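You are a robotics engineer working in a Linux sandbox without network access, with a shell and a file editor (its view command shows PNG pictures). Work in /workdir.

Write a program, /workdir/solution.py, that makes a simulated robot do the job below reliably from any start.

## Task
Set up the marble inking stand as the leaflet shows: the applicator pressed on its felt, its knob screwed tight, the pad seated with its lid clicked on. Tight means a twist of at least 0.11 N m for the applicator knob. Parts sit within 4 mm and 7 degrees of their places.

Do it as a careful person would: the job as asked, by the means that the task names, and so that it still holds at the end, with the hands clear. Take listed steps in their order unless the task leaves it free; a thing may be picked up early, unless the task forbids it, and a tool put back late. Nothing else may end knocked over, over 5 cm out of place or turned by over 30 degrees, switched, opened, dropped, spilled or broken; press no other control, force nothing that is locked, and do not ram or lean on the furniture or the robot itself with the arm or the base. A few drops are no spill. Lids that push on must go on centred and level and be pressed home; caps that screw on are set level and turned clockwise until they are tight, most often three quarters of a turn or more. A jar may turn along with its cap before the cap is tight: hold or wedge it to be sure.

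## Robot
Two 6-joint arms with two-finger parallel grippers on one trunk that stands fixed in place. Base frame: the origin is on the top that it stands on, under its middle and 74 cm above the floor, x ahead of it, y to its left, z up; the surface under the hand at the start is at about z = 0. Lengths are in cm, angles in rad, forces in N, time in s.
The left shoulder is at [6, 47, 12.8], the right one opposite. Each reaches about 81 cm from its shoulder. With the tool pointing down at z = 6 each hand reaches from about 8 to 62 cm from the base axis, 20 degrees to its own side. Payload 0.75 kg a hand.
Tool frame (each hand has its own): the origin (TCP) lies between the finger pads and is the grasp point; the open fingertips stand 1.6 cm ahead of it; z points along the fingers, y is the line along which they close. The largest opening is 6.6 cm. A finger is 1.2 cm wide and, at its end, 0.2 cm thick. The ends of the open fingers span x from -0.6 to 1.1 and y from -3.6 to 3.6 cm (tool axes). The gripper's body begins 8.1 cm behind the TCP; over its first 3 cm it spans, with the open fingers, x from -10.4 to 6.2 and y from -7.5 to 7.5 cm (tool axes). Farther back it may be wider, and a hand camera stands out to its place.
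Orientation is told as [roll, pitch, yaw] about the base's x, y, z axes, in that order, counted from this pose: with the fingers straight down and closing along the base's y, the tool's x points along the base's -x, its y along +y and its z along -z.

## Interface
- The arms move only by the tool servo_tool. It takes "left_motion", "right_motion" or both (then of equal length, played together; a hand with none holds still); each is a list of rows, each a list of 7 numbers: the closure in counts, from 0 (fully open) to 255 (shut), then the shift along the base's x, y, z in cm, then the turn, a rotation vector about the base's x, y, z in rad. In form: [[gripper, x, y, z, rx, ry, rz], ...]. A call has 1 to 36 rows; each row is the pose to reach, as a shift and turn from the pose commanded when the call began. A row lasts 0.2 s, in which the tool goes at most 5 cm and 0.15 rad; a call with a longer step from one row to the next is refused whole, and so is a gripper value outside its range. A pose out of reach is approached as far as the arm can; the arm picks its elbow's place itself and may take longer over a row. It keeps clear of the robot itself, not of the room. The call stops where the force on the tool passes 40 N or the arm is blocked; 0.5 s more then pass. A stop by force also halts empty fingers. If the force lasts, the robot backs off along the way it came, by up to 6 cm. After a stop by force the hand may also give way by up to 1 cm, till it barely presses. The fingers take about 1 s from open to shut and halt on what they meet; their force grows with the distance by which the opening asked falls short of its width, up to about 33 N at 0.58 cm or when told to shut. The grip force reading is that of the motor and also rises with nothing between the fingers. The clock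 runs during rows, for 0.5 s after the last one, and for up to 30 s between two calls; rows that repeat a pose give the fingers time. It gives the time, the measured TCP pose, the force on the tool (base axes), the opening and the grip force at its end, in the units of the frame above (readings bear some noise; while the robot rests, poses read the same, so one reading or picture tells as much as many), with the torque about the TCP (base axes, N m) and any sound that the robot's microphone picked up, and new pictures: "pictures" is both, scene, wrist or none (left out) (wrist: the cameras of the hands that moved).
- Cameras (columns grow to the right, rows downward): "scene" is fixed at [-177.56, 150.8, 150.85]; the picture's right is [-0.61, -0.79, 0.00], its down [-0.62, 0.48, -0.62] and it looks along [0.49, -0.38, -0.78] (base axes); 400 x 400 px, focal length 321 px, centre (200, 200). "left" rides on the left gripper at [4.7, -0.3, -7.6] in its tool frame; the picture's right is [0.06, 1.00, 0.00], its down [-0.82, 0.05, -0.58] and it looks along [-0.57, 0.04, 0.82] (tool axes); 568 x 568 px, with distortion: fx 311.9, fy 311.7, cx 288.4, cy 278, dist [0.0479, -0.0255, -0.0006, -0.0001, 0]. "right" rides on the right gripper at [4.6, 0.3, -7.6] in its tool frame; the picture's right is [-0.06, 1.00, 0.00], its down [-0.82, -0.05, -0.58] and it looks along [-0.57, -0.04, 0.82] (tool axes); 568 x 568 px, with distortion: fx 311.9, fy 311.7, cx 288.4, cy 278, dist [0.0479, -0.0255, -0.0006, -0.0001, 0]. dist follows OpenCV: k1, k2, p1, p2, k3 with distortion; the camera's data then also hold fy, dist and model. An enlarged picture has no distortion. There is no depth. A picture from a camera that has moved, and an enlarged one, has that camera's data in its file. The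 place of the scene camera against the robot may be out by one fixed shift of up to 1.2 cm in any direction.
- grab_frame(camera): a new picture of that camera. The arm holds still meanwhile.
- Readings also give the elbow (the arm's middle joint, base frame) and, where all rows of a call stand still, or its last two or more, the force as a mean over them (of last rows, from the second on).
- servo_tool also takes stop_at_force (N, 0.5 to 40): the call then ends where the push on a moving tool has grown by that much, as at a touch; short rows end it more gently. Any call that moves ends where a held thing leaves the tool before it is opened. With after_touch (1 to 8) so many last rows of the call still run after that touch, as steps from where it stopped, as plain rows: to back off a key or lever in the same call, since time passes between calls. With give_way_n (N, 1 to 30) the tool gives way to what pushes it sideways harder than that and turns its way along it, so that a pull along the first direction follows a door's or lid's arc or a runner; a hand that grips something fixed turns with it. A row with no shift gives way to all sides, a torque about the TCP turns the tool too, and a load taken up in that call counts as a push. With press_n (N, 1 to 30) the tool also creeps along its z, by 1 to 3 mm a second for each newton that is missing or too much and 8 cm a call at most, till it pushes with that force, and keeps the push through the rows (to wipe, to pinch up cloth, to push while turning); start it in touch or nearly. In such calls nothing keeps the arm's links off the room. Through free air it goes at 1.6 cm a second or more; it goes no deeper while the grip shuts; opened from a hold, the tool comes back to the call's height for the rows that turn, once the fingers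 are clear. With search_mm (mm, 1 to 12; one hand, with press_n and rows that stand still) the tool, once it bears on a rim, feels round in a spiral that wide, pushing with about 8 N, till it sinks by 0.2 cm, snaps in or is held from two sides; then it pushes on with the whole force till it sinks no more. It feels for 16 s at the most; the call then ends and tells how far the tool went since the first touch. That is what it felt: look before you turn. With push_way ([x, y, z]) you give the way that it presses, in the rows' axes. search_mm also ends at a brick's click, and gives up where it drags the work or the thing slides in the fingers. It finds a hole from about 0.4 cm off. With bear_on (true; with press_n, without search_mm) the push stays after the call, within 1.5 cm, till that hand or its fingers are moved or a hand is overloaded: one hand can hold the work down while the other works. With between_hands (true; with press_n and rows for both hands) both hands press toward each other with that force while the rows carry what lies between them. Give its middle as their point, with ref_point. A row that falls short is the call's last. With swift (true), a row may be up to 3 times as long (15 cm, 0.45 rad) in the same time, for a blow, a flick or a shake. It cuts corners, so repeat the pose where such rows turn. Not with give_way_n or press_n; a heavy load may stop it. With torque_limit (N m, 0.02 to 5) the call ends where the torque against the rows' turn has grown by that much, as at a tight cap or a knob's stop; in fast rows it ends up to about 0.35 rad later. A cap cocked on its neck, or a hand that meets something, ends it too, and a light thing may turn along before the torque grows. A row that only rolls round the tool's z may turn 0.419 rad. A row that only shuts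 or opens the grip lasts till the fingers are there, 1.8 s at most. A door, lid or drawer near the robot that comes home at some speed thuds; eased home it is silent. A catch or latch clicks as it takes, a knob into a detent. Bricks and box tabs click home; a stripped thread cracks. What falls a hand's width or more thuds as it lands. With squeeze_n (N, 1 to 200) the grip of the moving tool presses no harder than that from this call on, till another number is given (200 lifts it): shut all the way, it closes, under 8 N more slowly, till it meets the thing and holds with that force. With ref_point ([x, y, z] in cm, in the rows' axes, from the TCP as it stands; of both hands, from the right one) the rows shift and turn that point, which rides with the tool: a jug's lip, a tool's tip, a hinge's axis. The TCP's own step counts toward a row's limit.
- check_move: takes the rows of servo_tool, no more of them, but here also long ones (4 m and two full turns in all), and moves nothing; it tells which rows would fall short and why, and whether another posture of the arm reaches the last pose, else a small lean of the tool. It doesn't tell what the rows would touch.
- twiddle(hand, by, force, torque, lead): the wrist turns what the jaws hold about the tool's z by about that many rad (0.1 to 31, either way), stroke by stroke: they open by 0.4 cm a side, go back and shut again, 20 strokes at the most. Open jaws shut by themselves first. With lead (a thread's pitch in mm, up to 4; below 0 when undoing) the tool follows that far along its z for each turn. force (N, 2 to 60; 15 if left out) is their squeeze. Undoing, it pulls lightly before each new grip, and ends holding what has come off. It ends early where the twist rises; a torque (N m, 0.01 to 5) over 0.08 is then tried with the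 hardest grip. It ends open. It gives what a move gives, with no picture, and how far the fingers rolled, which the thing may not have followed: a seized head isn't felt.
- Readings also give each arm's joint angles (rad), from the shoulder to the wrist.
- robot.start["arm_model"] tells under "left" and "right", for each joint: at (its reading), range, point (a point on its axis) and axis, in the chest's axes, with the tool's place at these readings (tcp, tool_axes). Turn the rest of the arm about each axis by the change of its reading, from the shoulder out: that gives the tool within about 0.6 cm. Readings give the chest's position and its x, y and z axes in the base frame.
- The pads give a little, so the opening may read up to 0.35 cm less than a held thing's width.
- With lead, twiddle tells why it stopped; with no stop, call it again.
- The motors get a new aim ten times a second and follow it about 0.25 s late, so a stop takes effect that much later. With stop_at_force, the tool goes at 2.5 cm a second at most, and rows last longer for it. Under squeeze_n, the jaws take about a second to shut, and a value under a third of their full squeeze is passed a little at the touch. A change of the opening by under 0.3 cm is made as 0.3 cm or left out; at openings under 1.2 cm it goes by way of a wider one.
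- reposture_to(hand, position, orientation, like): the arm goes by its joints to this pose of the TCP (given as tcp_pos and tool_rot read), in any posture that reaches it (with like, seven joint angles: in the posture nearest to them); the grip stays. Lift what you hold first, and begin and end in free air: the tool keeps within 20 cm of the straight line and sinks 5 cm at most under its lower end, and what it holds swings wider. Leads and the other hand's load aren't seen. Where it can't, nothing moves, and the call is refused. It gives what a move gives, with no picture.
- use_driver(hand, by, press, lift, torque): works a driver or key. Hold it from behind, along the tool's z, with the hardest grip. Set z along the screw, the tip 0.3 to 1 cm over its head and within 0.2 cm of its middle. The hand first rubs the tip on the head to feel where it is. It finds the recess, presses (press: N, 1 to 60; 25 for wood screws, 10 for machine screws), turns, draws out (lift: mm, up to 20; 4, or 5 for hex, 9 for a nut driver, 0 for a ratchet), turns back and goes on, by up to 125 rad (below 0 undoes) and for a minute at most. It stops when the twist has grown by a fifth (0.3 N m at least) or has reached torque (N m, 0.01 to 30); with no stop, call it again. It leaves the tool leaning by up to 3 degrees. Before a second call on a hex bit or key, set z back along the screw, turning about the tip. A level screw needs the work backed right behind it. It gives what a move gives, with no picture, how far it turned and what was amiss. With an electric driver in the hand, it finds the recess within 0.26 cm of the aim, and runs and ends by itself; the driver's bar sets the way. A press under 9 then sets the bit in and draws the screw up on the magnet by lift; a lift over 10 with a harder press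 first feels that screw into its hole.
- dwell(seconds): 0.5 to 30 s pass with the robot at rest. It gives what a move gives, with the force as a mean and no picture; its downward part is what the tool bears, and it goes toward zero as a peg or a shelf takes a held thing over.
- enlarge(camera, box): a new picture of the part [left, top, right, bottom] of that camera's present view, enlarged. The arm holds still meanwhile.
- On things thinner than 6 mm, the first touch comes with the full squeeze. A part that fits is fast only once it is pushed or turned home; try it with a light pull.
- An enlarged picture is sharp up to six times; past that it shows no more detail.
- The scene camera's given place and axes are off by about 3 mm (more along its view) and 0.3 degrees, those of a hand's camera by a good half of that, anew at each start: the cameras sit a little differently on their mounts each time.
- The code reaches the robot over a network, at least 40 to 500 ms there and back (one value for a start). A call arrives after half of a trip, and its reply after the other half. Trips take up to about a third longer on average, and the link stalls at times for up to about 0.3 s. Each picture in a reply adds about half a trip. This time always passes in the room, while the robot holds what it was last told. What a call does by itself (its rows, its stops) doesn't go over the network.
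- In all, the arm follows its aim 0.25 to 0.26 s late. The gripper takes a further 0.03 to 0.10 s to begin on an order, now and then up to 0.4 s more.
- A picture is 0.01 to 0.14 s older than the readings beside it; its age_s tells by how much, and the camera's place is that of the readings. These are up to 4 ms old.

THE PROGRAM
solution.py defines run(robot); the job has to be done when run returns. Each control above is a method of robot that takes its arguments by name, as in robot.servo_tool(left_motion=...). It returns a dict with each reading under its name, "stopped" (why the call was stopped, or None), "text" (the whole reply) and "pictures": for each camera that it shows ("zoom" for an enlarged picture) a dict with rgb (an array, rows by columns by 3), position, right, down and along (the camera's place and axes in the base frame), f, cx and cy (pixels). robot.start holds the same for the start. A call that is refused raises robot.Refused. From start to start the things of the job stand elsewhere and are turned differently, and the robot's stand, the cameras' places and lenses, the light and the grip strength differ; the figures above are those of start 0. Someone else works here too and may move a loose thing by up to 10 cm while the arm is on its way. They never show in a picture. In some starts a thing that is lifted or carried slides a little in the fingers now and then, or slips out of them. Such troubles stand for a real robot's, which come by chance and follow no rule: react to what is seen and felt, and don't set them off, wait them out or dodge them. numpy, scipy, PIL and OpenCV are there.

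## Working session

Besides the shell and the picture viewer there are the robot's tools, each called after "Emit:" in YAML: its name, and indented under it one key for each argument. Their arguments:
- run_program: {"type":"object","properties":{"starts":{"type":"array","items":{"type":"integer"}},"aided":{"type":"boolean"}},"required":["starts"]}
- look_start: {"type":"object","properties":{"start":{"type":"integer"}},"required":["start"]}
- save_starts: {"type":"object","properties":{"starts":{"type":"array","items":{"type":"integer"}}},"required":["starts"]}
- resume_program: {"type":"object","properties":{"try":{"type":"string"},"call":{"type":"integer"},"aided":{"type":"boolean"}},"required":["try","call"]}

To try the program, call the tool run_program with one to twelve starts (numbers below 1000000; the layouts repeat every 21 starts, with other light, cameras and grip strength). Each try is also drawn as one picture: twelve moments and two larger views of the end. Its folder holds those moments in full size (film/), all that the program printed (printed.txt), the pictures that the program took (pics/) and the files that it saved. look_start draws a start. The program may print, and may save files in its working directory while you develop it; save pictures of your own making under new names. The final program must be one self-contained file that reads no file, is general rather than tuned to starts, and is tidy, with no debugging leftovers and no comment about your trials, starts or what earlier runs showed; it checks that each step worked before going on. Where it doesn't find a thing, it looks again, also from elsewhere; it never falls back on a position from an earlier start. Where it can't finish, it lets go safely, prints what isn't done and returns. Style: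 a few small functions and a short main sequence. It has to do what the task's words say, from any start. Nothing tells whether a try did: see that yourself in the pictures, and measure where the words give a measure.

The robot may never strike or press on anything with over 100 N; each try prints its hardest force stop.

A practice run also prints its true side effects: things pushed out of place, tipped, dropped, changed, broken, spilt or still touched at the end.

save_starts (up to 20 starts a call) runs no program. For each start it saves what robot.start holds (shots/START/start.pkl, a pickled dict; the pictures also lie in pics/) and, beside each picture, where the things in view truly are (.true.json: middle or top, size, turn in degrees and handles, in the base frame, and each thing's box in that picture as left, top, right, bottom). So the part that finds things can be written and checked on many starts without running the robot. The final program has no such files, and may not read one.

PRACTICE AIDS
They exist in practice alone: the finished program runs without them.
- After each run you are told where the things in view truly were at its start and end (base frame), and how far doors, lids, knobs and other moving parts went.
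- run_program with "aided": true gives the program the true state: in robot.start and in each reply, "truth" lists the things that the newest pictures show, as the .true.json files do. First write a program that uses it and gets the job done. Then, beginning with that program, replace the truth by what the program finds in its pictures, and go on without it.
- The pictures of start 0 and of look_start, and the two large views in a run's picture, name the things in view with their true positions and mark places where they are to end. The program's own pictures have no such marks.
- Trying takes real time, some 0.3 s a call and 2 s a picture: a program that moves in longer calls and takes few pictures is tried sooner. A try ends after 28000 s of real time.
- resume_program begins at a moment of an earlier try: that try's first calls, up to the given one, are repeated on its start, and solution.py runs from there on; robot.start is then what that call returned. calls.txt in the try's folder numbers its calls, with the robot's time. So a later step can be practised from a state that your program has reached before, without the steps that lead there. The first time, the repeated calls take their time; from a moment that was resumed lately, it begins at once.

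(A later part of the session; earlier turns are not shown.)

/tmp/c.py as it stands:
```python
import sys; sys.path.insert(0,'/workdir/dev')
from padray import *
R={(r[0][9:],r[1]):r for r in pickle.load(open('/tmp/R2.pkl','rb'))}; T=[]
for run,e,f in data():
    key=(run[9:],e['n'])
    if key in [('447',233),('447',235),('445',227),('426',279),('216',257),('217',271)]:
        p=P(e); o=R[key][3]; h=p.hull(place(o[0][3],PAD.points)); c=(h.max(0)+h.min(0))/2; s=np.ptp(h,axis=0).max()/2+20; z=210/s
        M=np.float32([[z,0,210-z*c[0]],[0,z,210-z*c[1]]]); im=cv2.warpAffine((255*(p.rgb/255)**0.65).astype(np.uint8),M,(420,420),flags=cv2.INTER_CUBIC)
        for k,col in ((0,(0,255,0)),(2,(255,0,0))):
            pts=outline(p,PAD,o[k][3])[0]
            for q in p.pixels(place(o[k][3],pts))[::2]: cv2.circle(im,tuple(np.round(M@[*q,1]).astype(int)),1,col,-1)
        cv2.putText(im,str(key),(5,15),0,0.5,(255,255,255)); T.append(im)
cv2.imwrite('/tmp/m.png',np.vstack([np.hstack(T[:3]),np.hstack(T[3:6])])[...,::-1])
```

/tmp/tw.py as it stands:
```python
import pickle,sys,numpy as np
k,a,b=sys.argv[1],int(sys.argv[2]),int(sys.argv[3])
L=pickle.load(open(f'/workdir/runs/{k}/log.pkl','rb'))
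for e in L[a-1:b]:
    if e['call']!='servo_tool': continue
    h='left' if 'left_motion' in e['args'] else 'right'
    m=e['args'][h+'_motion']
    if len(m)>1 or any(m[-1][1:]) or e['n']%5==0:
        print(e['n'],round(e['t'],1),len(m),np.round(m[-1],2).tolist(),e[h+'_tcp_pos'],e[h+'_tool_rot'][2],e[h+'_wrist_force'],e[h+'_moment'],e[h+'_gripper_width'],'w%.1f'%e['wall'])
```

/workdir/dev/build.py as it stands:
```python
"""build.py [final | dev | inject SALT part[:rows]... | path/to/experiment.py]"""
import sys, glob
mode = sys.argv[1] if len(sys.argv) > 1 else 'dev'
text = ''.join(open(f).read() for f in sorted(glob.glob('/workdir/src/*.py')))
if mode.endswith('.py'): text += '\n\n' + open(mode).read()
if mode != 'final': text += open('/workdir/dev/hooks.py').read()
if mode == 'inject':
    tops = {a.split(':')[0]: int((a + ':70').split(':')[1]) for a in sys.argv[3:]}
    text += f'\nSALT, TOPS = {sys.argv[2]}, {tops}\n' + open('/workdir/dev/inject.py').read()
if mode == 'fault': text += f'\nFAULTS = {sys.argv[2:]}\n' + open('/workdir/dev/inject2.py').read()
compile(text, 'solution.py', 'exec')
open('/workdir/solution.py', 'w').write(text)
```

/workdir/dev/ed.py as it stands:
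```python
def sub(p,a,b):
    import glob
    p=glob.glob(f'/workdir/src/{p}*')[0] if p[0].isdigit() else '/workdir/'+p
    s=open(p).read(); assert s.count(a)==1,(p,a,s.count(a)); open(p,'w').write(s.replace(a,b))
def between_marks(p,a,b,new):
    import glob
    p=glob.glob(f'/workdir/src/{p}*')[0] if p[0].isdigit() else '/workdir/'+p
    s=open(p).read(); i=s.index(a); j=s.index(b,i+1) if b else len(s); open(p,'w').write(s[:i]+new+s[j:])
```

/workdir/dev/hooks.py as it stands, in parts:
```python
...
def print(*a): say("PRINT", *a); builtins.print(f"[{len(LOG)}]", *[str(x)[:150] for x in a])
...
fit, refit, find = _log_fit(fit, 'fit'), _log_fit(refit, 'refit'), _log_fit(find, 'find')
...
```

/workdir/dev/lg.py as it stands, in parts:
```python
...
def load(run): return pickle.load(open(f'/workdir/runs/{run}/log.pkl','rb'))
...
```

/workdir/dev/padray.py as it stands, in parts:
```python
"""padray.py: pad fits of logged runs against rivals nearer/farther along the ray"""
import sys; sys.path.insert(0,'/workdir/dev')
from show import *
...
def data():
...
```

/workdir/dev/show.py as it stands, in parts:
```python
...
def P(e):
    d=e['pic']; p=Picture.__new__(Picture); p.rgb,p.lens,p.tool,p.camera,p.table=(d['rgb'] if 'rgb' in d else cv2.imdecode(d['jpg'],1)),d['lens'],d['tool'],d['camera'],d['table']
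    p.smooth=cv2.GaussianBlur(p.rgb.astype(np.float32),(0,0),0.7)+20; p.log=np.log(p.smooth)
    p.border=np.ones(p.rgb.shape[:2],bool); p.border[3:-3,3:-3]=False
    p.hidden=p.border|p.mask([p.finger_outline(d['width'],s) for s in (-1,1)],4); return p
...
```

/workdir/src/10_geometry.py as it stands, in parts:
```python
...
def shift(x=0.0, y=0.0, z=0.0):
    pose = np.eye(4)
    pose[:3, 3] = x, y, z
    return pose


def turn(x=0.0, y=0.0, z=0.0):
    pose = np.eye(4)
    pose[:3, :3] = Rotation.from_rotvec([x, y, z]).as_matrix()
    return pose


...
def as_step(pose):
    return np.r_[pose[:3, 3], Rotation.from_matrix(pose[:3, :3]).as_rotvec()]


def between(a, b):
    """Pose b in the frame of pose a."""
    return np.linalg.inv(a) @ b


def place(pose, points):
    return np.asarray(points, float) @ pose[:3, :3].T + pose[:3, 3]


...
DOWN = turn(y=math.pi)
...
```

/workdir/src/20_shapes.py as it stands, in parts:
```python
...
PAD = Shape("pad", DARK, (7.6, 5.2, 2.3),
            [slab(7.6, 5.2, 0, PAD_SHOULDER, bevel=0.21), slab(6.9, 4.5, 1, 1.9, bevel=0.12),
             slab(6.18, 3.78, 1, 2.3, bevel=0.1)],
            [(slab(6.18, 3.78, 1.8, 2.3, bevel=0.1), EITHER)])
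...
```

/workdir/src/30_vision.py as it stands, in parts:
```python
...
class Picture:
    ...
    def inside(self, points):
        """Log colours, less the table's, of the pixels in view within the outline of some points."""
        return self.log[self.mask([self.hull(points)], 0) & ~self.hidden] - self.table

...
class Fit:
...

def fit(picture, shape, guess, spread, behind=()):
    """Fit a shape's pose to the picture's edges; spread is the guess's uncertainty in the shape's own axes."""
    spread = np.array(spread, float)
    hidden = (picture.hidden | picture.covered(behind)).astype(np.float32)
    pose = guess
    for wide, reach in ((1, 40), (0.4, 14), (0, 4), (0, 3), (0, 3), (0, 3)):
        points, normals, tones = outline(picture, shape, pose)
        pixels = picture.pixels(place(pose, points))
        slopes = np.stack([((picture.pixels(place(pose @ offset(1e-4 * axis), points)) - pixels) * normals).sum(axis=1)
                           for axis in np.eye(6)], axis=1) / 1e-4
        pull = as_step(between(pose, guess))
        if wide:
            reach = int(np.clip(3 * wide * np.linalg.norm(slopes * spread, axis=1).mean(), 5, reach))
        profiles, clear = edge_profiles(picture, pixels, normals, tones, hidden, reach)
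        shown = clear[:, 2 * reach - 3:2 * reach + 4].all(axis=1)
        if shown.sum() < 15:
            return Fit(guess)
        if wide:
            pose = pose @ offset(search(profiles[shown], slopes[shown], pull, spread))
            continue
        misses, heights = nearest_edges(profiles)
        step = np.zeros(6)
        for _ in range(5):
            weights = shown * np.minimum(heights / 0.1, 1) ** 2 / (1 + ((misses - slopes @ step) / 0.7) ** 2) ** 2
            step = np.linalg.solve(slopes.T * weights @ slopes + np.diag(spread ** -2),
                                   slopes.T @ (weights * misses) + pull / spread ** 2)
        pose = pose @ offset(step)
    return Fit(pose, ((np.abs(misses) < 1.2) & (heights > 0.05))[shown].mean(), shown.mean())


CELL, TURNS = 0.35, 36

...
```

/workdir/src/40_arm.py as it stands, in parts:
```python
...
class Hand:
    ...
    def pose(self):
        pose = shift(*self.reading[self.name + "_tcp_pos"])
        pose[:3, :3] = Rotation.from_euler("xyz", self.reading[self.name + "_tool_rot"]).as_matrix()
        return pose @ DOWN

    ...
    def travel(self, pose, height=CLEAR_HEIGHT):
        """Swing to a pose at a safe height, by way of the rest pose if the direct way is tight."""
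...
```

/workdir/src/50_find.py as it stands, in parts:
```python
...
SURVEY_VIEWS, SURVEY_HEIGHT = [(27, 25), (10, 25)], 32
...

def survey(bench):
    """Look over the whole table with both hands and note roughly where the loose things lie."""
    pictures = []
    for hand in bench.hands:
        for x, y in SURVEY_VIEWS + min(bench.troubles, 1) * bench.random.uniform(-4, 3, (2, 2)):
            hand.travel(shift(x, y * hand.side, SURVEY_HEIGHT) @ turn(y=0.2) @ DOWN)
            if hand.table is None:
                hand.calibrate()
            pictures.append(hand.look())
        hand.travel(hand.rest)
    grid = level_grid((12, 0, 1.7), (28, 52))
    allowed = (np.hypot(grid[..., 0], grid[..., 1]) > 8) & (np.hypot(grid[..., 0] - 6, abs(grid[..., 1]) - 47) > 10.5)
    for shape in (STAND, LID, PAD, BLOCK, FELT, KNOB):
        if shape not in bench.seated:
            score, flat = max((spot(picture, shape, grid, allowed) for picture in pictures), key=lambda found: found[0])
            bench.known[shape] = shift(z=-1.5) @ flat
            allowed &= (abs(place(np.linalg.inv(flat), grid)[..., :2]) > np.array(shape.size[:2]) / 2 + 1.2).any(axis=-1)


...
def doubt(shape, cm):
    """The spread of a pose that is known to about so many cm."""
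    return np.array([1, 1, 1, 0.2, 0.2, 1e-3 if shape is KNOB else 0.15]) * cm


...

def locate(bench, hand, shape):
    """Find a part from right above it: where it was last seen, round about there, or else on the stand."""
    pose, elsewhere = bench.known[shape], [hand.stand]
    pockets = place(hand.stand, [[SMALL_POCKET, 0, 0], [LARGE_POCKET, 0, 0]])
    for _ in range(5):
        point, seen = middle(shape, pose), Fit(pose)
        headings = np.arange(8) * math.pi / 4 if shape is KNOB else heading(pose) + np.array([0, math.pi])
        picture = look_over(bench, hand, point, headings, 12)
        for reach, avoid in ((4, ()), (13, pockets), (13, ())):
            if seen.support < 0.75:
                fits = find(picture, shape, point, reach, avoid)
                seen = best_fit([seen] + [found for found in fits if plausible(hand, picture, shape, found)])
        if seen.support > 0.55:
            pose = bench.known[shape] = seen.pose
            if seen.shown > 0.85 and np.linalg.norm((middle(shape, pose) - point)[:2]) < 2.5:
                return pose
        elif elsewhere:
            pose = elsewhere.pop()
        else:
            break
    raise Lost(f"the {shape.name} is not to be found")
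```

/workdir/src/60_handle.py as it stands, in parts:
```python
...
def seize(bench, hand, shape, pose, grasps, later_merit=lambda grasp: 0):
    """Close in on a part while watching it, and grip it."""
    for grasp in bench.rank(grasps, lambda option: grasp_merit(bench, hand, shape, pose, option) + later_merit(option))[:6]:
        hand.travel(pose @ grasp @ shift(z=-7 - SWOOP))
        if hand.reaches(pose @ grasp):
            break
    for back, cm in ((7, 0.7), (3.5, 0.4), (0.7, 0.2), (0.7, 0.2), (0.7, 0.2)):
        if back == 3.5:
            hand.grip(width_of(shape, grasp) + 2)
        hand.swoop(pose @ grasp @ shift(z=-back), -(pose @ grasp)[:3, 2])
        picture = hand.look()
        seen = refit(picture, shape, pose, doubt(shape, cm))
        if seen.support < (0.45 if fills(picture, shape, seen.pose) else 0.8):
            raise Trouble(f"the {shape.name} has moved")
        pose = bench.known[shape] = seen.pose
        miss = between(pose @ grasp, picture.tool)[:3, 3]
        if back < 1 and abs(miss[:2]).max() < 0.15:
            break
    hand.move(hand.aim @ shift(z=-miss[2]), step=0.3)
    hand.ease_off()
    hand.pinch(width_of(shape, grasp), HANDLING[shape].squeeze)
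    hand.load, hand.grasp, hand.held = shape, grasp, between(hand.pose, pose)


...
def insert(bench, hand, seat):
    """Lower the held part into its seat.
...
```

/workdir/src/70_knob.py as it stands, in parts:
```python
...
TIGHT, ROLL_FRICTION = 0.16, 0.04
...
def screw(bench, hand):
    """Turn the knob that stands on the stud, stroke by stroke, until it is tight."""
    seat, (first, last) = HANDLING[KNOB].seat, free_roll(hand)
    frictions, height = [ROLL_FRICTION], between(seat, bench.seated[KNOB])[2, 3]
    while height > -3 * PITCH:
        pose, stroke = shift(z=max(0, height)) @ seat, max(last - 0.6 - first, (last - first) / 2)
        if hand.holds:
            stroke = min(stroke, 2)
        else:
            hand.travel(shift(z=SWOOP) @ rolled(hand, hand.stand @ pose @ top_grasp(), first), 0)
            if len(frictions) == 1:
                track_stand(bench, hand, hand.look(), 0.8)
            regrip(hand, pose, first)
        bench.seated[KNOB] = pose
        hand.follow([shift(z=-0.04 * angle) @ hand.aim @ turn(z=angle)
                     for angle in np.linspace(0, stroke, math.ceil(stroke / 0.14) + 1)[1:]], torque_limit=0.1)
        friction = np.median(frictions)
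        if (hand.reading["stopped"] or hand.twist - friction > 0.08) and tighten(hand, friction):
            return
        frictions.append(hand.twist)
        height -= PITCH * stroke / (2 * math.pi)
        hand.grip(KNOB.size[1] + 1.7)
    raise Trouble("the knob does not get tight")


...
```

View /tmp/m.png

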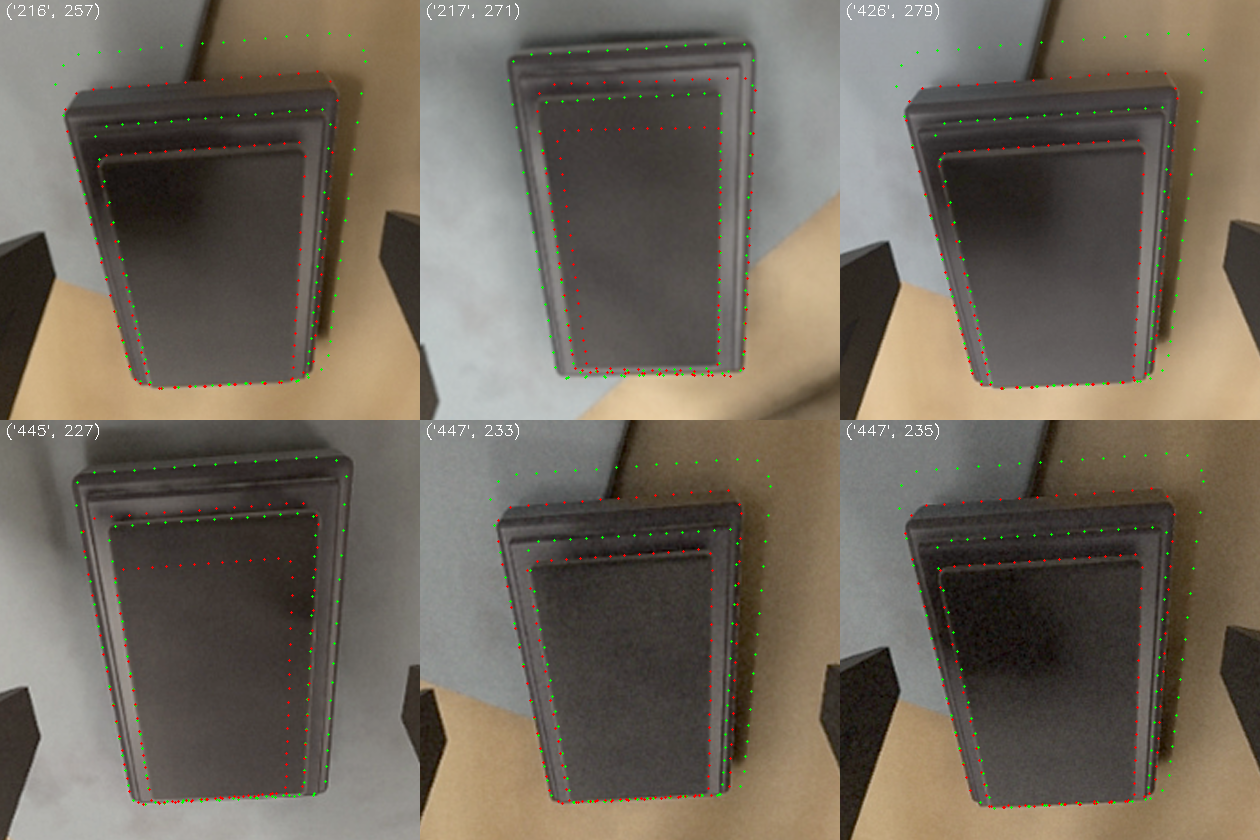

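```bash
cd /workdir; cat > /tmp/a.py <<'E'
import sys; sys.path.insert(0,'/workdir/dev')
from padray import *
src=open('/workdir/src/30_vision.py').read(); i=src.index('def fit('); j=src.index('CELL, TURNS')
exec(src[i:j].replace("    return Fit(pose, ((np","    global LAST; LAST=(misses,heights,shown,tones,points,normals)\n    return Fit(pose, ((np"),dv.__dict__)
R=[]
for run,e,f in data():
    p=P(e); pose=f[3]; ray=pose[:3,3]-p.camera[:3,3]; out=[]
    if f[4]<0.5: continue
    for k in (0,-0.1,0.1):
        s=dv.fit(p,dv.PAD,shift(*k*ray)@pose,doubt(PAD,0.25)); out.append(((s.pose[:3,3]-pose[:3,3])@ray/(ray@ray),s.support,s.shown,dv.LAST))
    R.append((run,e['n'],f[6],out))
pickle.dump(R,open('/tmp/R.pkl','wb'))
E
python3 /tmp/a.py; cat > /tmp/b.py <<'E'
import pickle,numpy as np
np.set_printoptions(precision=2,suppress=True,linewidth=200)
R=pickle.load(open('/tmp/R.pkl','rb'))
def sides(m,h,s,t,pts,n):
    ok=(abs(m)<1.2)&(h>0.05); side=np.round(np.arctan2(pts[:,1]/5.2,pts[:,0]/7.6)/(np.pi/2)).astype(int)%4+4*(t[:,0]>0)
    return np.array([ok[(side==k)&s].mean() if ((side==k)&s).sum()>3 else np.nan for k in range(8)])
for r in R:
    if (r[0][9:],r[1]) in [('447',226),('447',233),('447',235),('445',227),('426',279),('216',257),('217',271),('447',265),('447',329)]: print(r[0][9:],r[1],sides(*r[3][0][3]),sides(*r[3][2][3]))
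for eps,w in ((0.1,1),(0.05,1),(0.1,0.5),(0.2,0.5)):
    def sc(o):
        v=sides(*o[3]); W=np.r_[[1]*4,[w]*4]*~np.isnan(v); return np.exp(np.nansum(W*np.log(v+eps))/W.sum())
    S=np.array([[(o[0],sc(o)) for o in r[3]] for r in R])
    print(eps,w,' '.join(f"{r[0][9:]}:{r[1]}:{s[b,0]*100:.0f}:{(s[b,1]-s[0,1])*100:.0f}" for r,s in zip(R,S) for b in [s[:,1].argmax()] if abs(s[b,0])>0.03))
    for k in (1,2):
        far=abs(S[:,k,0])>0.04; m=(S[:,0,1]-S[:,k,1])[far]; print('  ',k,np.percentile(m[m>0],[0,2,5,10,25,50]),end='')
    print()
E
python3 /tmp/b.py | cut -c1-700
```

```text
216 257 [0.79 0.42 0.   0.93 0.9  0.83 0.78 1.  ] [1.   0.52 0.81 1.   0.91 0.96 0.97 0.26]
217 271 [1.   0.55 0.92 1.   0.14 1.   0.89 1.  ] [0.53 1.   0.69 0.97 0.55 1.   0.08 0.  ]
426 279 [0.83 0.71 0.03 0.9  0.95 0.86 0.81 1.  ] [0.96 0.63 0.77 1.   0.95 1.   0.97 0.07]
445 227 [0.86 1.   0.9  0.   0.93 1.   0.86 0.87] [0.72 1.   0.75 1.   0.1  1.   0.64 0.  ]
447 226 [0.86 0.81 0.41 0.94 0.91 0.97 1.   1.  ] [0.88 0.   0.93 1.   0.96 0.63 0.78 1.  ]
447 233 [0.95 0.84 0.03 0.94 0.91 0.79 0.9  1.  ] [0.97 0.52 0.83 1.   0.91 1.   0.76 0.  ]
447 235 [0.83 0.77 0.06 0.9  1.   0.97 0.81 1.  ] [0.97 0.7  0.87 1.   0.91 1.   1.   0.39]
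447 265 [0.93 0.81 0.   0.9  0.9  0.97 0.6  1.  ] [0.97 0.42 0.79 1.   0.91 1.   0.79 0.  ]
447 329 [0.9  0.81 0.03 0.9  0.86 0.97 0.72 1.  ] [1.   0.52 0.68 1.   0.91 1.   0.69 0.  ]
0.1 1 123:275:5:23 119:245:-12:1 216:257:9:18 218:231:5:25 426:274:10:6 426:279:9:4 444:282:12:1 447:230:9:11 447:235:9:14 447:262:11:0 447:267:9:14 447:294:11:3 447:299:9:12 447:331:9:7
   1 [0.02 0.07 0.11 0.15 0.21 0.28]   2 [0.   0.05 0.09 0.14 0.22 0.35]
0.05 1 123:275:5:27 119:245:-12:5 216:257:9:21 218:227:12:1 218:231:5:28 426:274:10:7 426:279:9:5 444:282:12:4 447:230:9:12 447:235:9:15 447:262:11:1 447:267:9:18 447:294:11:3 447:299:9:16 447:331:9:10
   1 [0.01 0.06 0.12 0.16 0.23 0.31]   2 [0.02 0.06 0.09 0.14 0.24 0.37]
0.1 0.5 123:275:5:31 119:245:-12:3 216:255:9:8 216:257:9:27 218:227:12:2 218:231:5:20 426:274:10:4 426:277:9:11 426:279:9:15 444:282:12:12 444:291:9:1 445:227:12:0 447:230:9:15 447:233:9:5 447:235:9:22 447:265:9:8 447:267:9:23 447:294:11:3 447:297:9:3 447:299:9:19 447:329:9:5 447:331:9:16
   1 [0.06 0.12 0.15 0.18 0.25 0.36]   2 [0.   0.01 0.04 0.07 0.17 0.28]
0.2 0.5 123:275:5:27 216:255:9:6 216:257:9:24 218:227:12:1 218:231:5:18 426:274:10:2 426:277:9:9 426:279:9:14 444:282:12:9 447:230:9:13 447:233:9:5 447:235:9:20 447:265:9:7 447:267:9:19 447:294:11:3 447:297:9:2 447:299:9:15 447:329:9:4 447:331:9:13
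   1 [0.01 0.12 0.14 0.17 0.24 0.32]   2 [0.01 0.02 0.04 0.07 0.15 0.25]
```

```bash
cd /workdir; grep -h "  seize pad" runs/0{4,5,7}*/out.txt | awk '{print $8}' | sort -n | uniq -c | awk '{printf "%s×%s ",$2,$1}'; echo; for r in 044_start216 052_start426; do grep -E "pad" runs/$r/out.txt | grep -E "seize|hold|PRINT|INSPECT" | cut -c1-130; done; echo; grep -h "hold pad" runs/0{42,43,44,48,52,77}*/out.txt | grep "tips" | sed 's/.*hold pad *\[//' | awk '{x=($1<0?-$1:$1); z=($3<0?-$3:$3); if (x>3||z>3) print}' | cut -c1-100
```

```text
3.7×1 4.48×3 4.49×1 4.78×1 5.07×2 5.08×17 5.09×6 5.1×27 5.11×2 5.12×4 6.55×1 6.6×2 
[259]   seize pad right lean 11 w 4.48 Fz 5.9 None
[259] PRINT pad: the fingers missed
[292]   seize pad right lean 11 w 5.08 Fz 2.5 [-6.3 -1.3  7.2]
[293] PRINT pad: the right arm was stopped: stopped in row 4 (right hand): the held thing left the tool; the commanded pose is now
[313]   seize pad right lean 11 w 5.08 Fz 1.7 [-4.9 -0.7  8.4]
[315]    hold pad [ 7.6 -0.2 -5.3  0.6  0.1 -0.5] su 0.84/0.93 w 5.08 tips [-12.6   0.2  13.7]
[319]    hold pad [-0.7 -0.2 -1.2  0.5  3.8 -0.4] su 0.92/0.93 w 5.08 tips [-12.8   0.2  14.1]
[335]    hold pad [ 0.5 -0.8 -1.3  2.1 -1.2 -0. ] su 0.74/0.90 w 4.78 tips [-13.    1.4  15.6]
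[352] INSPECT pad True [ 0.6  0.1 -1.9] tilt 0.2 su 0.85/1.00 true [-0.3 -0.7  0.   0.   0. ]
[281]   seize pad right lean 10 w 4.49 Fz 3.8 None
[281] PRINT pad: the fingers missed
[316]   seize pad right lean 10 w 5.09 Fz 3.7 [-4.1 -0.9  9.4]
[318]    hold pad [-0.  -0.1 -0.2 -0.  -0.1  0. ] su 0.92/0.92 w 5.09 tips [-4.   0.1  9.6]
[340] INSPECT pad True [-0.1  0.3  0.2] tilt 1.3 su 0.84/1.00 true [0.  0.9 0.  0.  0. ]

-0.1  0.  -5.5 -0.3  2.3 -0. ] su 0.80/0.92 w 5.07 tips [-2.4 -0.1 11.8]
-1.8 -0.1 -4.2  0.1  7.9 -0.1] su 0.95/0.93 w 5.08 tips [-6.   0.1 12.8]
 0.1  0.2 -4.2  1.6 -0.6 -0.3] su 0.87/0.93 w 5.07 tips [ 3.1  0.1 11.1]
 7.6 -0.2 -5.3  0.6  0.1 -0.5] su 0.84/0.93 w 5.08 tips [-12.6   0.2  13.7]
10.2 -0.3 -8.1 -0.6 -1.9 -0.2] su 0.90/0.88 w 4.48 tips [-3.4 -2.3  6.8]
-0.6 -0.1 -3.8 -0.2  1.6 -0.2] su 0.83/0.92 w 5.08 tips [-2.5  0.   9.1]
```

```bash
cd /workdir; cat > /tmp/a.py <<'E'
import sys; sys.path.insert(0,'/workdir/dev')
from padray import *
R={(r[0],r[1]):r for r in pickle.load(open('/tmp/R2.pkl','rb'))}; out=[]
for run,e,f in data():
    if (run,e['n']) not in R: continue
    p=P(e); o=R[run,e['n']][3]; tw=p.table[0]-p.table[2]; v=[]
    for k in (0,2):
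        c=p.inside(place(o[k][3],PAD.points)); w=(c[:,0]-c[:,2])/tw+1
        v.append([(w>t).mean() for t in (0.5,0.7)]+[np.median(w)])
    out.append((v[0][1],run[9:],e['n'],np.round(v,2).tolist(),round(o[2][0],2),round(o[0][1],2),round(o[2][1],2)))
out.sort(reverse=True)
for o in out[:34]: print(*o[1:])
print(np.percentile([o[0] for o in out],[50,75,85]))
E
python3 /tmp/a.py
```

```text
124 247 [[0.23, 0.19, 0.24], [0.19, 0.16, 0.23]] 0.03 0.74 0.68
216 257 [[0.19, 0.17, 0.3], [0.06, 0.04, 0.29]] 0.09 0.69 0.8
216 255 [[0.19, 0.16, 0.29], [0.06, 0.03, 0.28]] 0.09 0.78 0.75
447 331 [[0.19, 0.16, 0.22], [0.05, 0.03, 0.21]] 0.09 0.76 0.77
447 267 [[0.19, 0.16, 0.22], [0.05, 0.03, 0.22]] 0.09 0.76 0.81
216 252 [[0.18, 0.16, 0.26], [0.03, 0.01, 0.25]] 0.11 0.79 0.75
447 299 [[0.18, 0.15, 0.22], [0.04, 0.02, 0.21]] 0.09 0.78 0.8
447 329 [[0.18, 0.15, 0.22], [0.04, 0.02, 0.2]] 0.09 0.78 0.73
447 265 [[0.18, 0.15, 0.21], [0.04, 0.02, 0.21]] 0.09 0.77 0.74
426 279 [[0.17, 0.14, 0.16], [0.04, 0.02, 0.16]] 0.09 0.75 0.8
447 297 [[0.17, 0.14, 0.21], [0.04, 0.02, 0.2]] 0.09 0.78 0.73
447 262 [[0.18, 0.14, 0.2], [0.02, 0.01, 0.18]] 0.11 0.74 0.74
447 326 [[0.18, 0.14, 0.2], [0.02, 0.0, 0.19]] 0.11 0.77 0.81
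447 235 [[0.17, 0.14, 0.22], [0.04, 0.02, 0.21]] 0.09 0.78 0.86
447 233 [[0.16, 0.13, 0.21], [0.04, 0.02, 0.2]] 0.09 0.8 0.76
426 277 [[0.16, 0.13, 0.15], [0.04, 0.02, 0.15]] 0.09 0.77 0.76
447 230 [[0.17, 0.13, 0.2], [0.03, 0.01, 0.19]] 0.1 0.73 0.75
447 294 [[0.17, 0.13, 0.2], [0.02, 0.0, 0.18]] 0.11 0.76 0.75
426 274 [[0.16, 0.13, 0.13], [0.02, 0.0, 0.12]] 0.1 0.79 0.78
216 248 [[0.15, 0.12, 0.27], [0.03, 0.01, 0.27]] 0.09 0.88 0.86
124 244 [[0.16, 0.12, 0.23], [0.03, 0.01, 0.22]] 0.13 0.77 0.58
447 322 [[0.15, 0.12, 0.2], [0.02, 0.0, 0.19]] 0.1 0.8 0.8
447 290 [[0.14, 0.11, 0.2], [0.02, 0.0, 0.19]] 0.1 0.84 0.8
447 226 [[0.14, 0.11, 0.2], [0.01, 0.0, 0.19]] 0.1 0.86 0.75
447 258 [[0.13, 0.1, 0.2], [0.01, 0.0, 0.19]] 0.09 0.83 0.78
426 270 [[0.13, 0.1, 0.14], [0.01, 0.0, 0.13]] 0.09 0.84 0.79
111 219 [[0.13, 0.1, 0.26], [0.02, 0.0, 0.26]] 0.1 0.85 0.73
111 223 [[0.13, 0.09, 0.26], [0.02, 0.01, 0.25]] 0.09 0.78 0.71
210 229 [[0.11, 0.08, 0.28], [0.04, 0.03, 0.28]] 0.09 0.9 0.6
105 261 [[0.09, 0.06, 0.28], [0.05, 0.03, 0.28]] 0.12 0.82 0.61
122 233 [[0.07, 0.05, -0.01], [0.0, 0.0, -0.01]] 0.12 0.9 0.63
421 285 [[0.11, 0.05, 0.19], [0.04, 0.01, 0.18]] 0.11 0.97 0.61
220 232 [[0.08, 0.05, 0.17], [0.03, 0.01, 0.17]] 0.11 0.88 0.63
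220 237 [[0.07, 0.04, 0.18], [0.02, 0.01, 0.18]] 0.08 0.99 0.56
[0.01 0.02 0.05]
```

```bash
cd /workdir; sed -i "s/if key in .*/if key in [('124',240),('124',244),('124',247),('111',223),('210',229),('218',231)]:/" /tmp/c.py; python3 /tmp/c.py; grep -E "pad" runs/042_start124/out.txt | cut -c1-130 | head
```

```text
[12] survey {'stand': [23.2, 3.3], 'lid': [13.4, -22.6], 'pad': [23.5, -13.1], 'block': [5.3, 13.8], 'felt': [10.2, 21.5], 'knob':
[238]   locate pad 4 [ 26.  -14.8  -0.7] lean 5 su 0.85/1.00 [([27.2, -13.6, 1.2], 0)]
[240]   locate pad 4 [ 25.9 -14.6  -0.2] lean 7 su 0.89/1.00 [([27.2, -13.6, 1.2], 0)]
[240]   LOCATED pad (array([ 25.9, -14.6,  -0.2]), 7) ([27.2, -13.6, 1.2], 0)
[244]    take pad moved [ 1.6 -6.5  3.  -0.6 -8.7 -0.7] su 0.76/1.00 at [-0.6 -3.8 96.1]
[247]    take pad moved [ 0.2 -8.2 -0.6 -0.   5.2 -0.6] su 0.85/1.00 at [ 2.1 -8.  62.6]
[249]    take pad moved [ 3.3 -0.9  1.1 -1.   0.5 -0.4] su 0.90/1.00 at [-1.4 -0.7 31.6]
[251]    take pad moved [-0.7  0.4  0.2 -0.4 -0.1 -0. ] su 0.87/1.00 at [ 3.7  0.1 32. ]
[253]   seize pad right lean 15 w 5.1 Fz 4.5 [-3.2  0.9  7.2]
[255]    hold pad [ 0.3  0.  -0.4 -0.2  0.1 -0.2] su 0.92/0.90 w 5.1 tips [-3.5 -0.1  7.6]
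```

View /tmp/m.png

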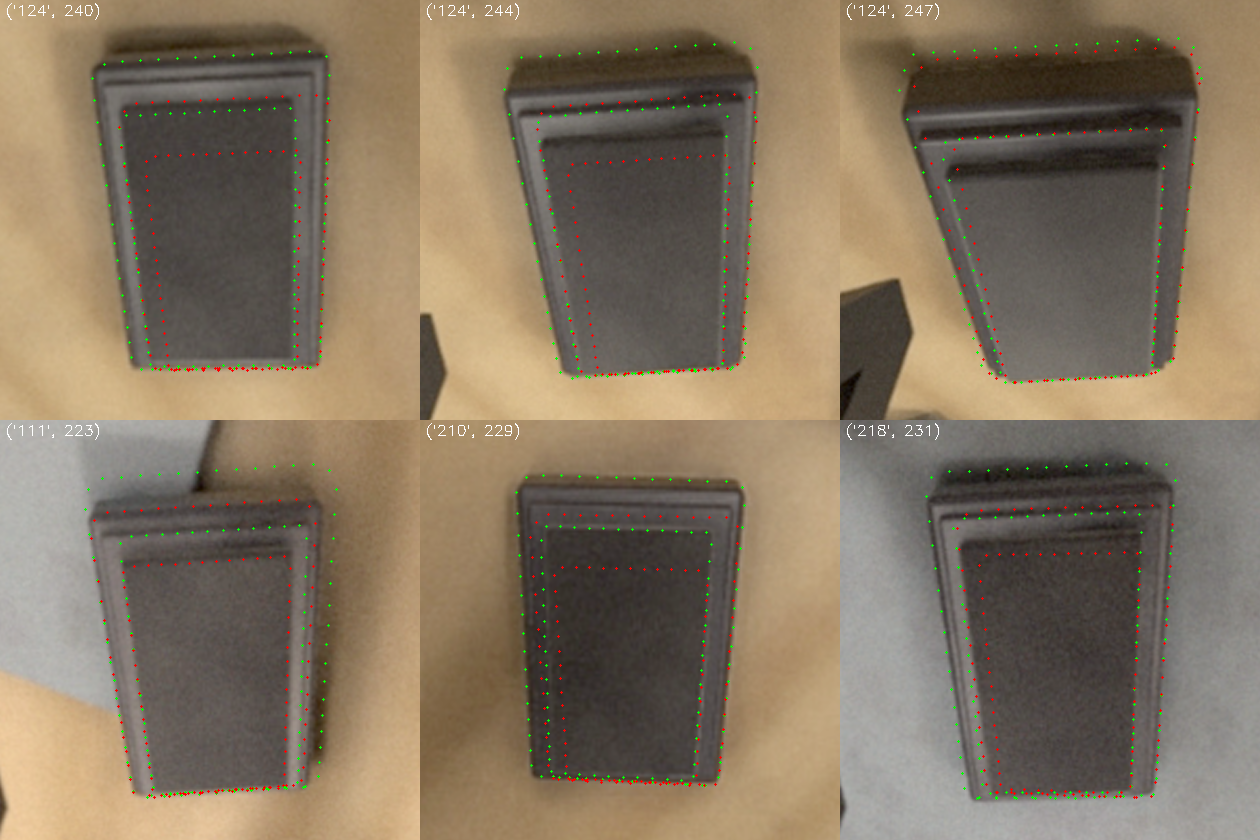

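```bash
cd /workdir; sed -i 's/PAD.points))/PAD.points[PAD.points[:,2]>1.1]))/; s/out\[:34\]/out[14:32]/' /tmp/a.py; python3 /tmp/a.py
```

```text
447 233 [[0.14, 0.12, 0.21], [0.02, 0.0, 0.2]] 0.09 0.8 0.76
426 277 [[0.14, 0.12, 0.15], [0.02, 0.0, 0.15]] 0.09 0.77 0.76
447 230 [[0.15, 0.12, 0.2], [0.01, 0.0, 0.19]] 0.1 0.73 0.75
426 274 [[0.14, 0.11, 0.13], [0.01, 0.0, 0.13]] 0.1 0.79 0.78
447 294 [[0.15, 0.11, 0.19], [0.01, 0.0, 0.18]] 0.11 0.76 0.75
216 248 [[0.13, 0.11, 0.27], [0.02, 0.01, 0.27]] 0.09 0.88 0.86
447 322 [[0.12, 0.1, 0.2], [0.01, 0.0, 0.19]] 0.1 0.8 0.8
447 290 [[0.12, 0.09, 0.2], [0.01, 0.0, 0.19]] 0.1 0.84 0.8
447 226 [[0.12, 0.09, 0.2], [0.01, 0.0, 0.19]] 0.1 0.86 0.75
124 244 [[0.13, 0.09, 0.23], [0.03, 0.01, 0.22]] 0.13 0.77 0.58
426 270 [[0.11, 0.08, 0.14], [0.01, 0.0, 0.13]] 0.09 0.84 0.79
111 223 [[0.12, 0.08, 0.26], [0.02, 0.0, 0.25]] 0.09 0.78 0.71
447 258 [[0.11, 0.08, 0.19], [0.01, 0.0, 0.19]] 0.09 0.83 0.78
111 219 [[0.11, 0.08, 0.26], [0.01, 0.0, 0.26]] 0.1 0.85 0.73
210 229 [[0.08, 0.05, 0.28], [0.04, 0.03, 0.28]] 0.09 0.9 0.6
105 261 [[0.07, 0.04, 0.28], [0.05, 0.03, 0.28]] 0.12 0.82 0.61
220 232 [[0.06, 0.03, 0.17], [0.03, 0.01, 0.17]] 0.11 0.88 0.63
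215 346 [[0.06, 0.03, 0.25], [0.03, 0.02, 0.25]] 0.08 0.8 0.61
[0.01 0.02 0.03]
```

```bash
cd /workdir; python3 - <<'E'
import sys; sys.path.insert(0,'dev')
from ed import *
sub('50','''def locate(bench, hand, shape):''','''def past_shadow(picture, seen):
    """The pad's shadow can pass for its edge, so that it seems too near; its outline then takes in some table."""

    def merit(option):
        colours = picture.inside(place(option.pose, PAD.points))
        table = (colours + 0.3 * picture.table) @ [1, 0, -1] > 0
        return option.support - 1.5 * table.sum() / (table.size + 1)

    farther = shift(*0.1 * (seen.pose - picture.camera)[:3, 3]) @ seen.pose
    return max(seen, fit(picture, PAD, farther, doubt(PAD, 0.25)), key=merit)


def locate(bench, hand, shape):''')
sub('60','''        seen = refit(picture, shape, pose, doubt(shape, cm))
''','''        seen = refit(picture, shape, pose, doubt(shape, cm))
        if shape is PAD:
            seen = past_shadow(picture, seen)
''')
E
cat > /tmp/a.py <<'E'
import sys; sys.path.insert(0,'/workdir/dev')
from padray import *
o=[]
for run,e,f in data():
    if f[4]<0.5: continue
    p=P(e); s=dv.past_shadow(p,dv.Fit(f[3],f[4],f[5])); d=np.linalg.norm((s.pose-f[3])[:3,3])
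    if d>0.25: o.append(f"{run[9:]}:{e['n']}:{d:.1f}")
print(*o)
E
python3 /tmp/a.py
```

```text
123:275:1.2 124:244:1.2 111:219:1.9 111:223:1.7 216:248:1.9 216:252:1.5 216:255:1.4 216:257:1.1 218:231:0.9 426:270:1.9 426:274:1.9 426:277:1.4 426:279:1.1 447:226:2.0 447:230:1.7 447:233:1.4 447:235:1.1 447:258:1.8 447:262:1.9 447:265:1.4 447:267:1.2 447:290:2.0 447:294:2.0 447:297:1.4 447:299:1.2 447:322:1.8 447:326:2.0 447:329:1.4 447:331:1.2
```

```bash
cd /workdir; ls runs/077_start442/film | tr '\n' ' '; python3 - <<'E'
import cv2,glob,numpy as np
T=[]
for s in (442,444,446,447):
    im=cv2.imread(f'/workdir/runs/077_start{s}/film.png'); print(im.shape)
    h,w=im.shape[:2]; T.append(cv2.resize(im[int(h*0.55):],None,fx=0.42,fy=0.42,interpolation=cv2.INTER_AREA))
cv2.imwrite('/tmp/m.png',np.vstack([np.hstack(T[:2]),np.hstack(T[2:])]))
E
```

```text
00_0s.png 01_30s.png 02_70s.png 03_93s.png 04_127s.png 05_162s.png 06_218s.png 07_278s.png 08_348s.png 09_460s.png 10_609s.png 11_742s.png (1000, 1280, 3)
(1000, 1280, 3)
(1000, 1280, 3)
(1000, 1280, 3)
```

View /tmp/m.png

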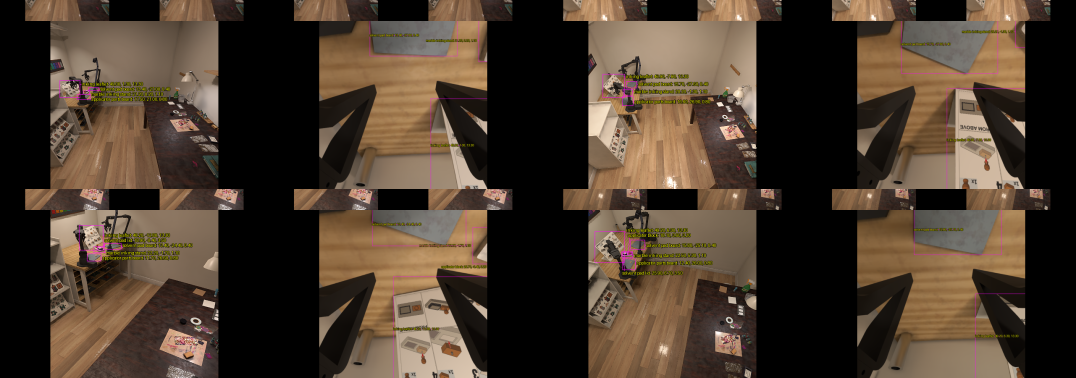

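```bash
cd /workdir; python3 - <<'E'
import sys; sys.path.insert(0,'dev')
from ed import *
sub('50','option.support - 1.5 * table.sum()','option.support - table.sum()')
sub('50','''def survey(bench):''','''def high_view(hand, x, y):
    return shift(x, y * hand.side, SURVEY_HEIGHT) @ turn(y=0.2) @ DOWN


def survey(bench):''')
sub('50','''            hand.travel(shift(x, y * hand.side, SURVEY_HEIGHT) @ turn(y=0.2) @ DOWN)''','''            hand.travel(high_view(hand, x, y))''')
sub('80','''            hand.travel(hand.rest)
    print''','''            hand.travel(high_view(hand, *SURVEY_VIEWS[-1]))
    print''')
E
python3 /tmp/a.py; awk -F'[][]' '$2>=195 && $2<=220' runs/077_start449/out.txt | cut -c1-150 | head -14; python3 /tmp/tw.py 077_start449 205 216 | cut -c1-150; grep " twist " runs/077_start447/out.txt | awk '{printf "%s ",$3}'; grep " stroke " runs/077_start447/out.txt | awk '{printf "%s ",$5}'
```

```text
123:275:1.2 124:244:1.2 111:219:1.9 111:223:1.7 216:248:1.9 216:252:1.5 216:255:1.4 216:257:1.1 218:231:0.9 426:270:1.9 426:274:1.9 426:277:1.4 426:279:1.1 447:226:2.0 447:230:1.7 447:233:1.4 447:235:1.1 447:258:1.8 447:262:1.9 447:265:1.4 447:267:1.2 447:290:2.0 447:294:2.0 447:297:1.4 447:299:1.2 447:322:1.8 447:326:2.0 447:329:1.4 447:331:1.2
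[200]    stroke 36 Mz 0.03 Fz 8.3 w 2.6 at [ 1.6 -0.2 35. ]
[206]    stroke 36 Mz 0.03 Fz 6.5 w 2.62 at [ 0.3 -0.8 35.4]
[212]   HEARD None STOP stopped in row 8 (left hand): the torque grew by the amount asked; the commanded pose is now the measured one
[212]    stroke 36 Mz 0.02 Fz 0.4 w 2.65 at [ 0.6  1.2 33.2]
[213]   SLOW servo_tool 21
[214]   SLOW servo_tool 38
[215]   SLOW servo_tool 37
[215] hook steady_twist TypeError("type NoneType doesn't define __round__ method")
[215] Traceback (most recent call last):
[215] real time 382 cpu 13 robot 567.6
205 533.0 3 [255.0, -0.0, -0.0, 0.0, 0.0, 0.0, -0.0] [14.19, 5.88, 7.09] 1.424 [-0.6, -1.6, 5.1] [0.08, -0.02, -0.01] 2.62 w0.8
206 543.6 36 [255.0, 0.0, -0.0, -0.2, -0.0, -0.01, 1.28] [14.14, 5.74, 7.05] 2.721 [-0.8, 3.3, 6.5] [-0.17, 0.03, 0.03] 2.62 w7.1
207 545.5 3 [85.0, 0.0, 0.0, 0.0, 0.0, 0.0, -0.0] [14.13, 5.85, 6.68] 2.709 [-0.3, 0.3, 1.2] [-0.05, -0.03, -0.05] 4.42 w0.7
208 553.7 36 [85.0, -0.01, -0.09, 3.7, -0.0, 0.01, -2.01] [13.98, 5.95, 9.52] 0.691 [1.6, -5.7, -1.5] [0.15, 0.08, 0.0] 4.42 w2.5
209 556.2 8 [85.0, -0.01, 0.02, 0.64, 0.0, -0.0, 0.73] [14.04, 6.08, 10.15] 1.426 [-0.1, 0.0, -4.0] [-0.19, 0.04, 0.01] 4.42 w0.8
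210 559.3 11 [85.0, 0.0, -0.0, -4.2, 0.0, -0.0, 0.0] [14.09, 5.77, 7.15] 1.426 [0.6, -0.4, 2.1] [0.13, 0.07, 0.05] 4.42 w0.9
211 561.1 3 [255.0, 0.0, -0.0, 0.0, -0.0, -0.0, 0.0] [14.13, 5.8, 6.86] 1.426 [0.2, 0.7, 2.7] [-0.07, 0.04, -0.01] 2.65 w0.7
212 564.3 36 [255.0, -0.0, 0.0, -0.2, -0.0, -0.01, 1.28] [14.23, 5.92, 6.83] 0.537 [-0.4, -0.3, 0.4] [0.04, 0.05, 0.02] 2.65 w9.0
215 567.6 1 [255.0, 0.0, 0.0, 0.0, 0.0, -0.0, 0.0] [14.23, 5.93, 6.82] 0.537 [0.4, -0.1, -0.7] [0.02, 0.03, 0.02] 2.65 w37.9
-0.022 0.024 0.18 0.01 0.0 -0.04 0.06 0.03 0.01 -0.03 0.03 -0.1 
```

```bash
cd /workdir; cat > /tmp/a.py <<'E'
import sys; sys.path.insert(0,'/workdir/dev')
from padray import *
for run,e,f in data():
    if (run[9:],e['n']) not in [('124',244),('123',275),('218',231),('111',223),('447',233),('447',329),('216',252)]: continue
    p=P(e); a=dv.Fit(f[3],f[4],f[5]); b=dv.past_shadow(p,a)
    t=lambda o:(((p.inside(place(o.pose,PAD.points))+0.3*p.table)@[1,0,-1])>0).mean()
    print(run[9:],e['n'],f[6],np.round([a.support,t(a),b.support,t(b)],2),(as_step(between(a.pose,b.pose))*[10,10,10,57,57,57]).round(1))
E
python3 /tmp/a.py; grep "take pad" runs/042_start123/out.txt runs/044_start218/out.txt | cut -c1-140
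```

```text
123 275 locate [0.87 0.   0.91 0.  ] [-6.5  1.4 -9.5 -0.9 -0.   0.1]
124 244 seize [0.76 0.12 0.7  0.  ] [ 7.  -0.5 -9.6  1.2  4.   0.8]
111 223 seize [0.78 0.09 0.72 0.01] [  9.8  -2.3 -13.7  -1.6   0.8  -0.2]
216 252 seize [0.79 0.16 0.69 0.04] [  9.5  -2.  -11.9  -1.4  -2.7   0.2]
218 231 seize [0.69 0.   0.77 0.  ] [ 4.5 -2.  -7.  -5.3  0.   1.1]
447 233 seize [0.79 0.13 0.76 0.02] [  9.2  -2.3 -10.5   0.7  -3.8   0.7]
447 329 seize [0.78 0.15 0.73 0.02] [  9.   -2.4 -11.    1.3  -2.    0.4]
runs/042_start123/out.txt:[267]    take pad moved [ 0.6 -0.7 -0.6  0.1  0.5 -0. ] su 0.89/1.00 at [  0.   -5.2 102.9]
runs/042_start123/out.txt:[270]    take pad moved [16.4 -0.9  1.   0.   2.  -0.4] su 0.27/1.00 at [-16.2  -1.6  60.7]
runs/042_start123/out.txt:[281]    take pad moved [-0.5  0.9 -0.5  2.3  1.9  0.2] su 0.98/1.00 at [ 2.3 -0.4 95.9]
runs/042_start123/out.txt:[284]    take pad moved [ 0.7  0.1  0.8  0.1 -2.  -0. ] su 0.82/1.00 at [-1.1 -0.6 58.7]
runs/042_start123/out.txt:[286]    take pad moved [-1.1 -0.1 -1.2 -0.3  0.2  0. ] su 0.78/1.00 at [ 0.5 -0.6 33.8]
runs/044_start218/out.txt:[231]    take pad moved [ 0.6 -0.   1.3  3.6  1.2 -0.9] su 0.69/1.00 at [ 1.3  1.6 96. ]
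runs/044_start218/out.txt:[234]    take pad moved [ 3.   0.2 -1.3 -3.4  6.2  0.6] su 0.74/1.00 at [-2.7  3.9 63.6]
runs/044_start218/out.txt:[236]    take pad moved [ 1.9 -1.2 -0.5 -0.4 -1.9 -0.6] su 0.80/1.00 at [-2.2 -1.5 31.8]
```

```bash
cd /workdir; python3 - <<'E'
import sys; sys.path.insert(0,'dev')
from ed import *
sub('70','friction = np.median(frictions)','friction = max(ROLL_FRICTION, np.median(frictions))')
E
python3 dev/build.py dev; rm -rf runs/0[0-3]*/log.pkl.bak; df -h /workdir | tail -1
```

```text
/dev/vda        252G   12G   70G  15% /
```

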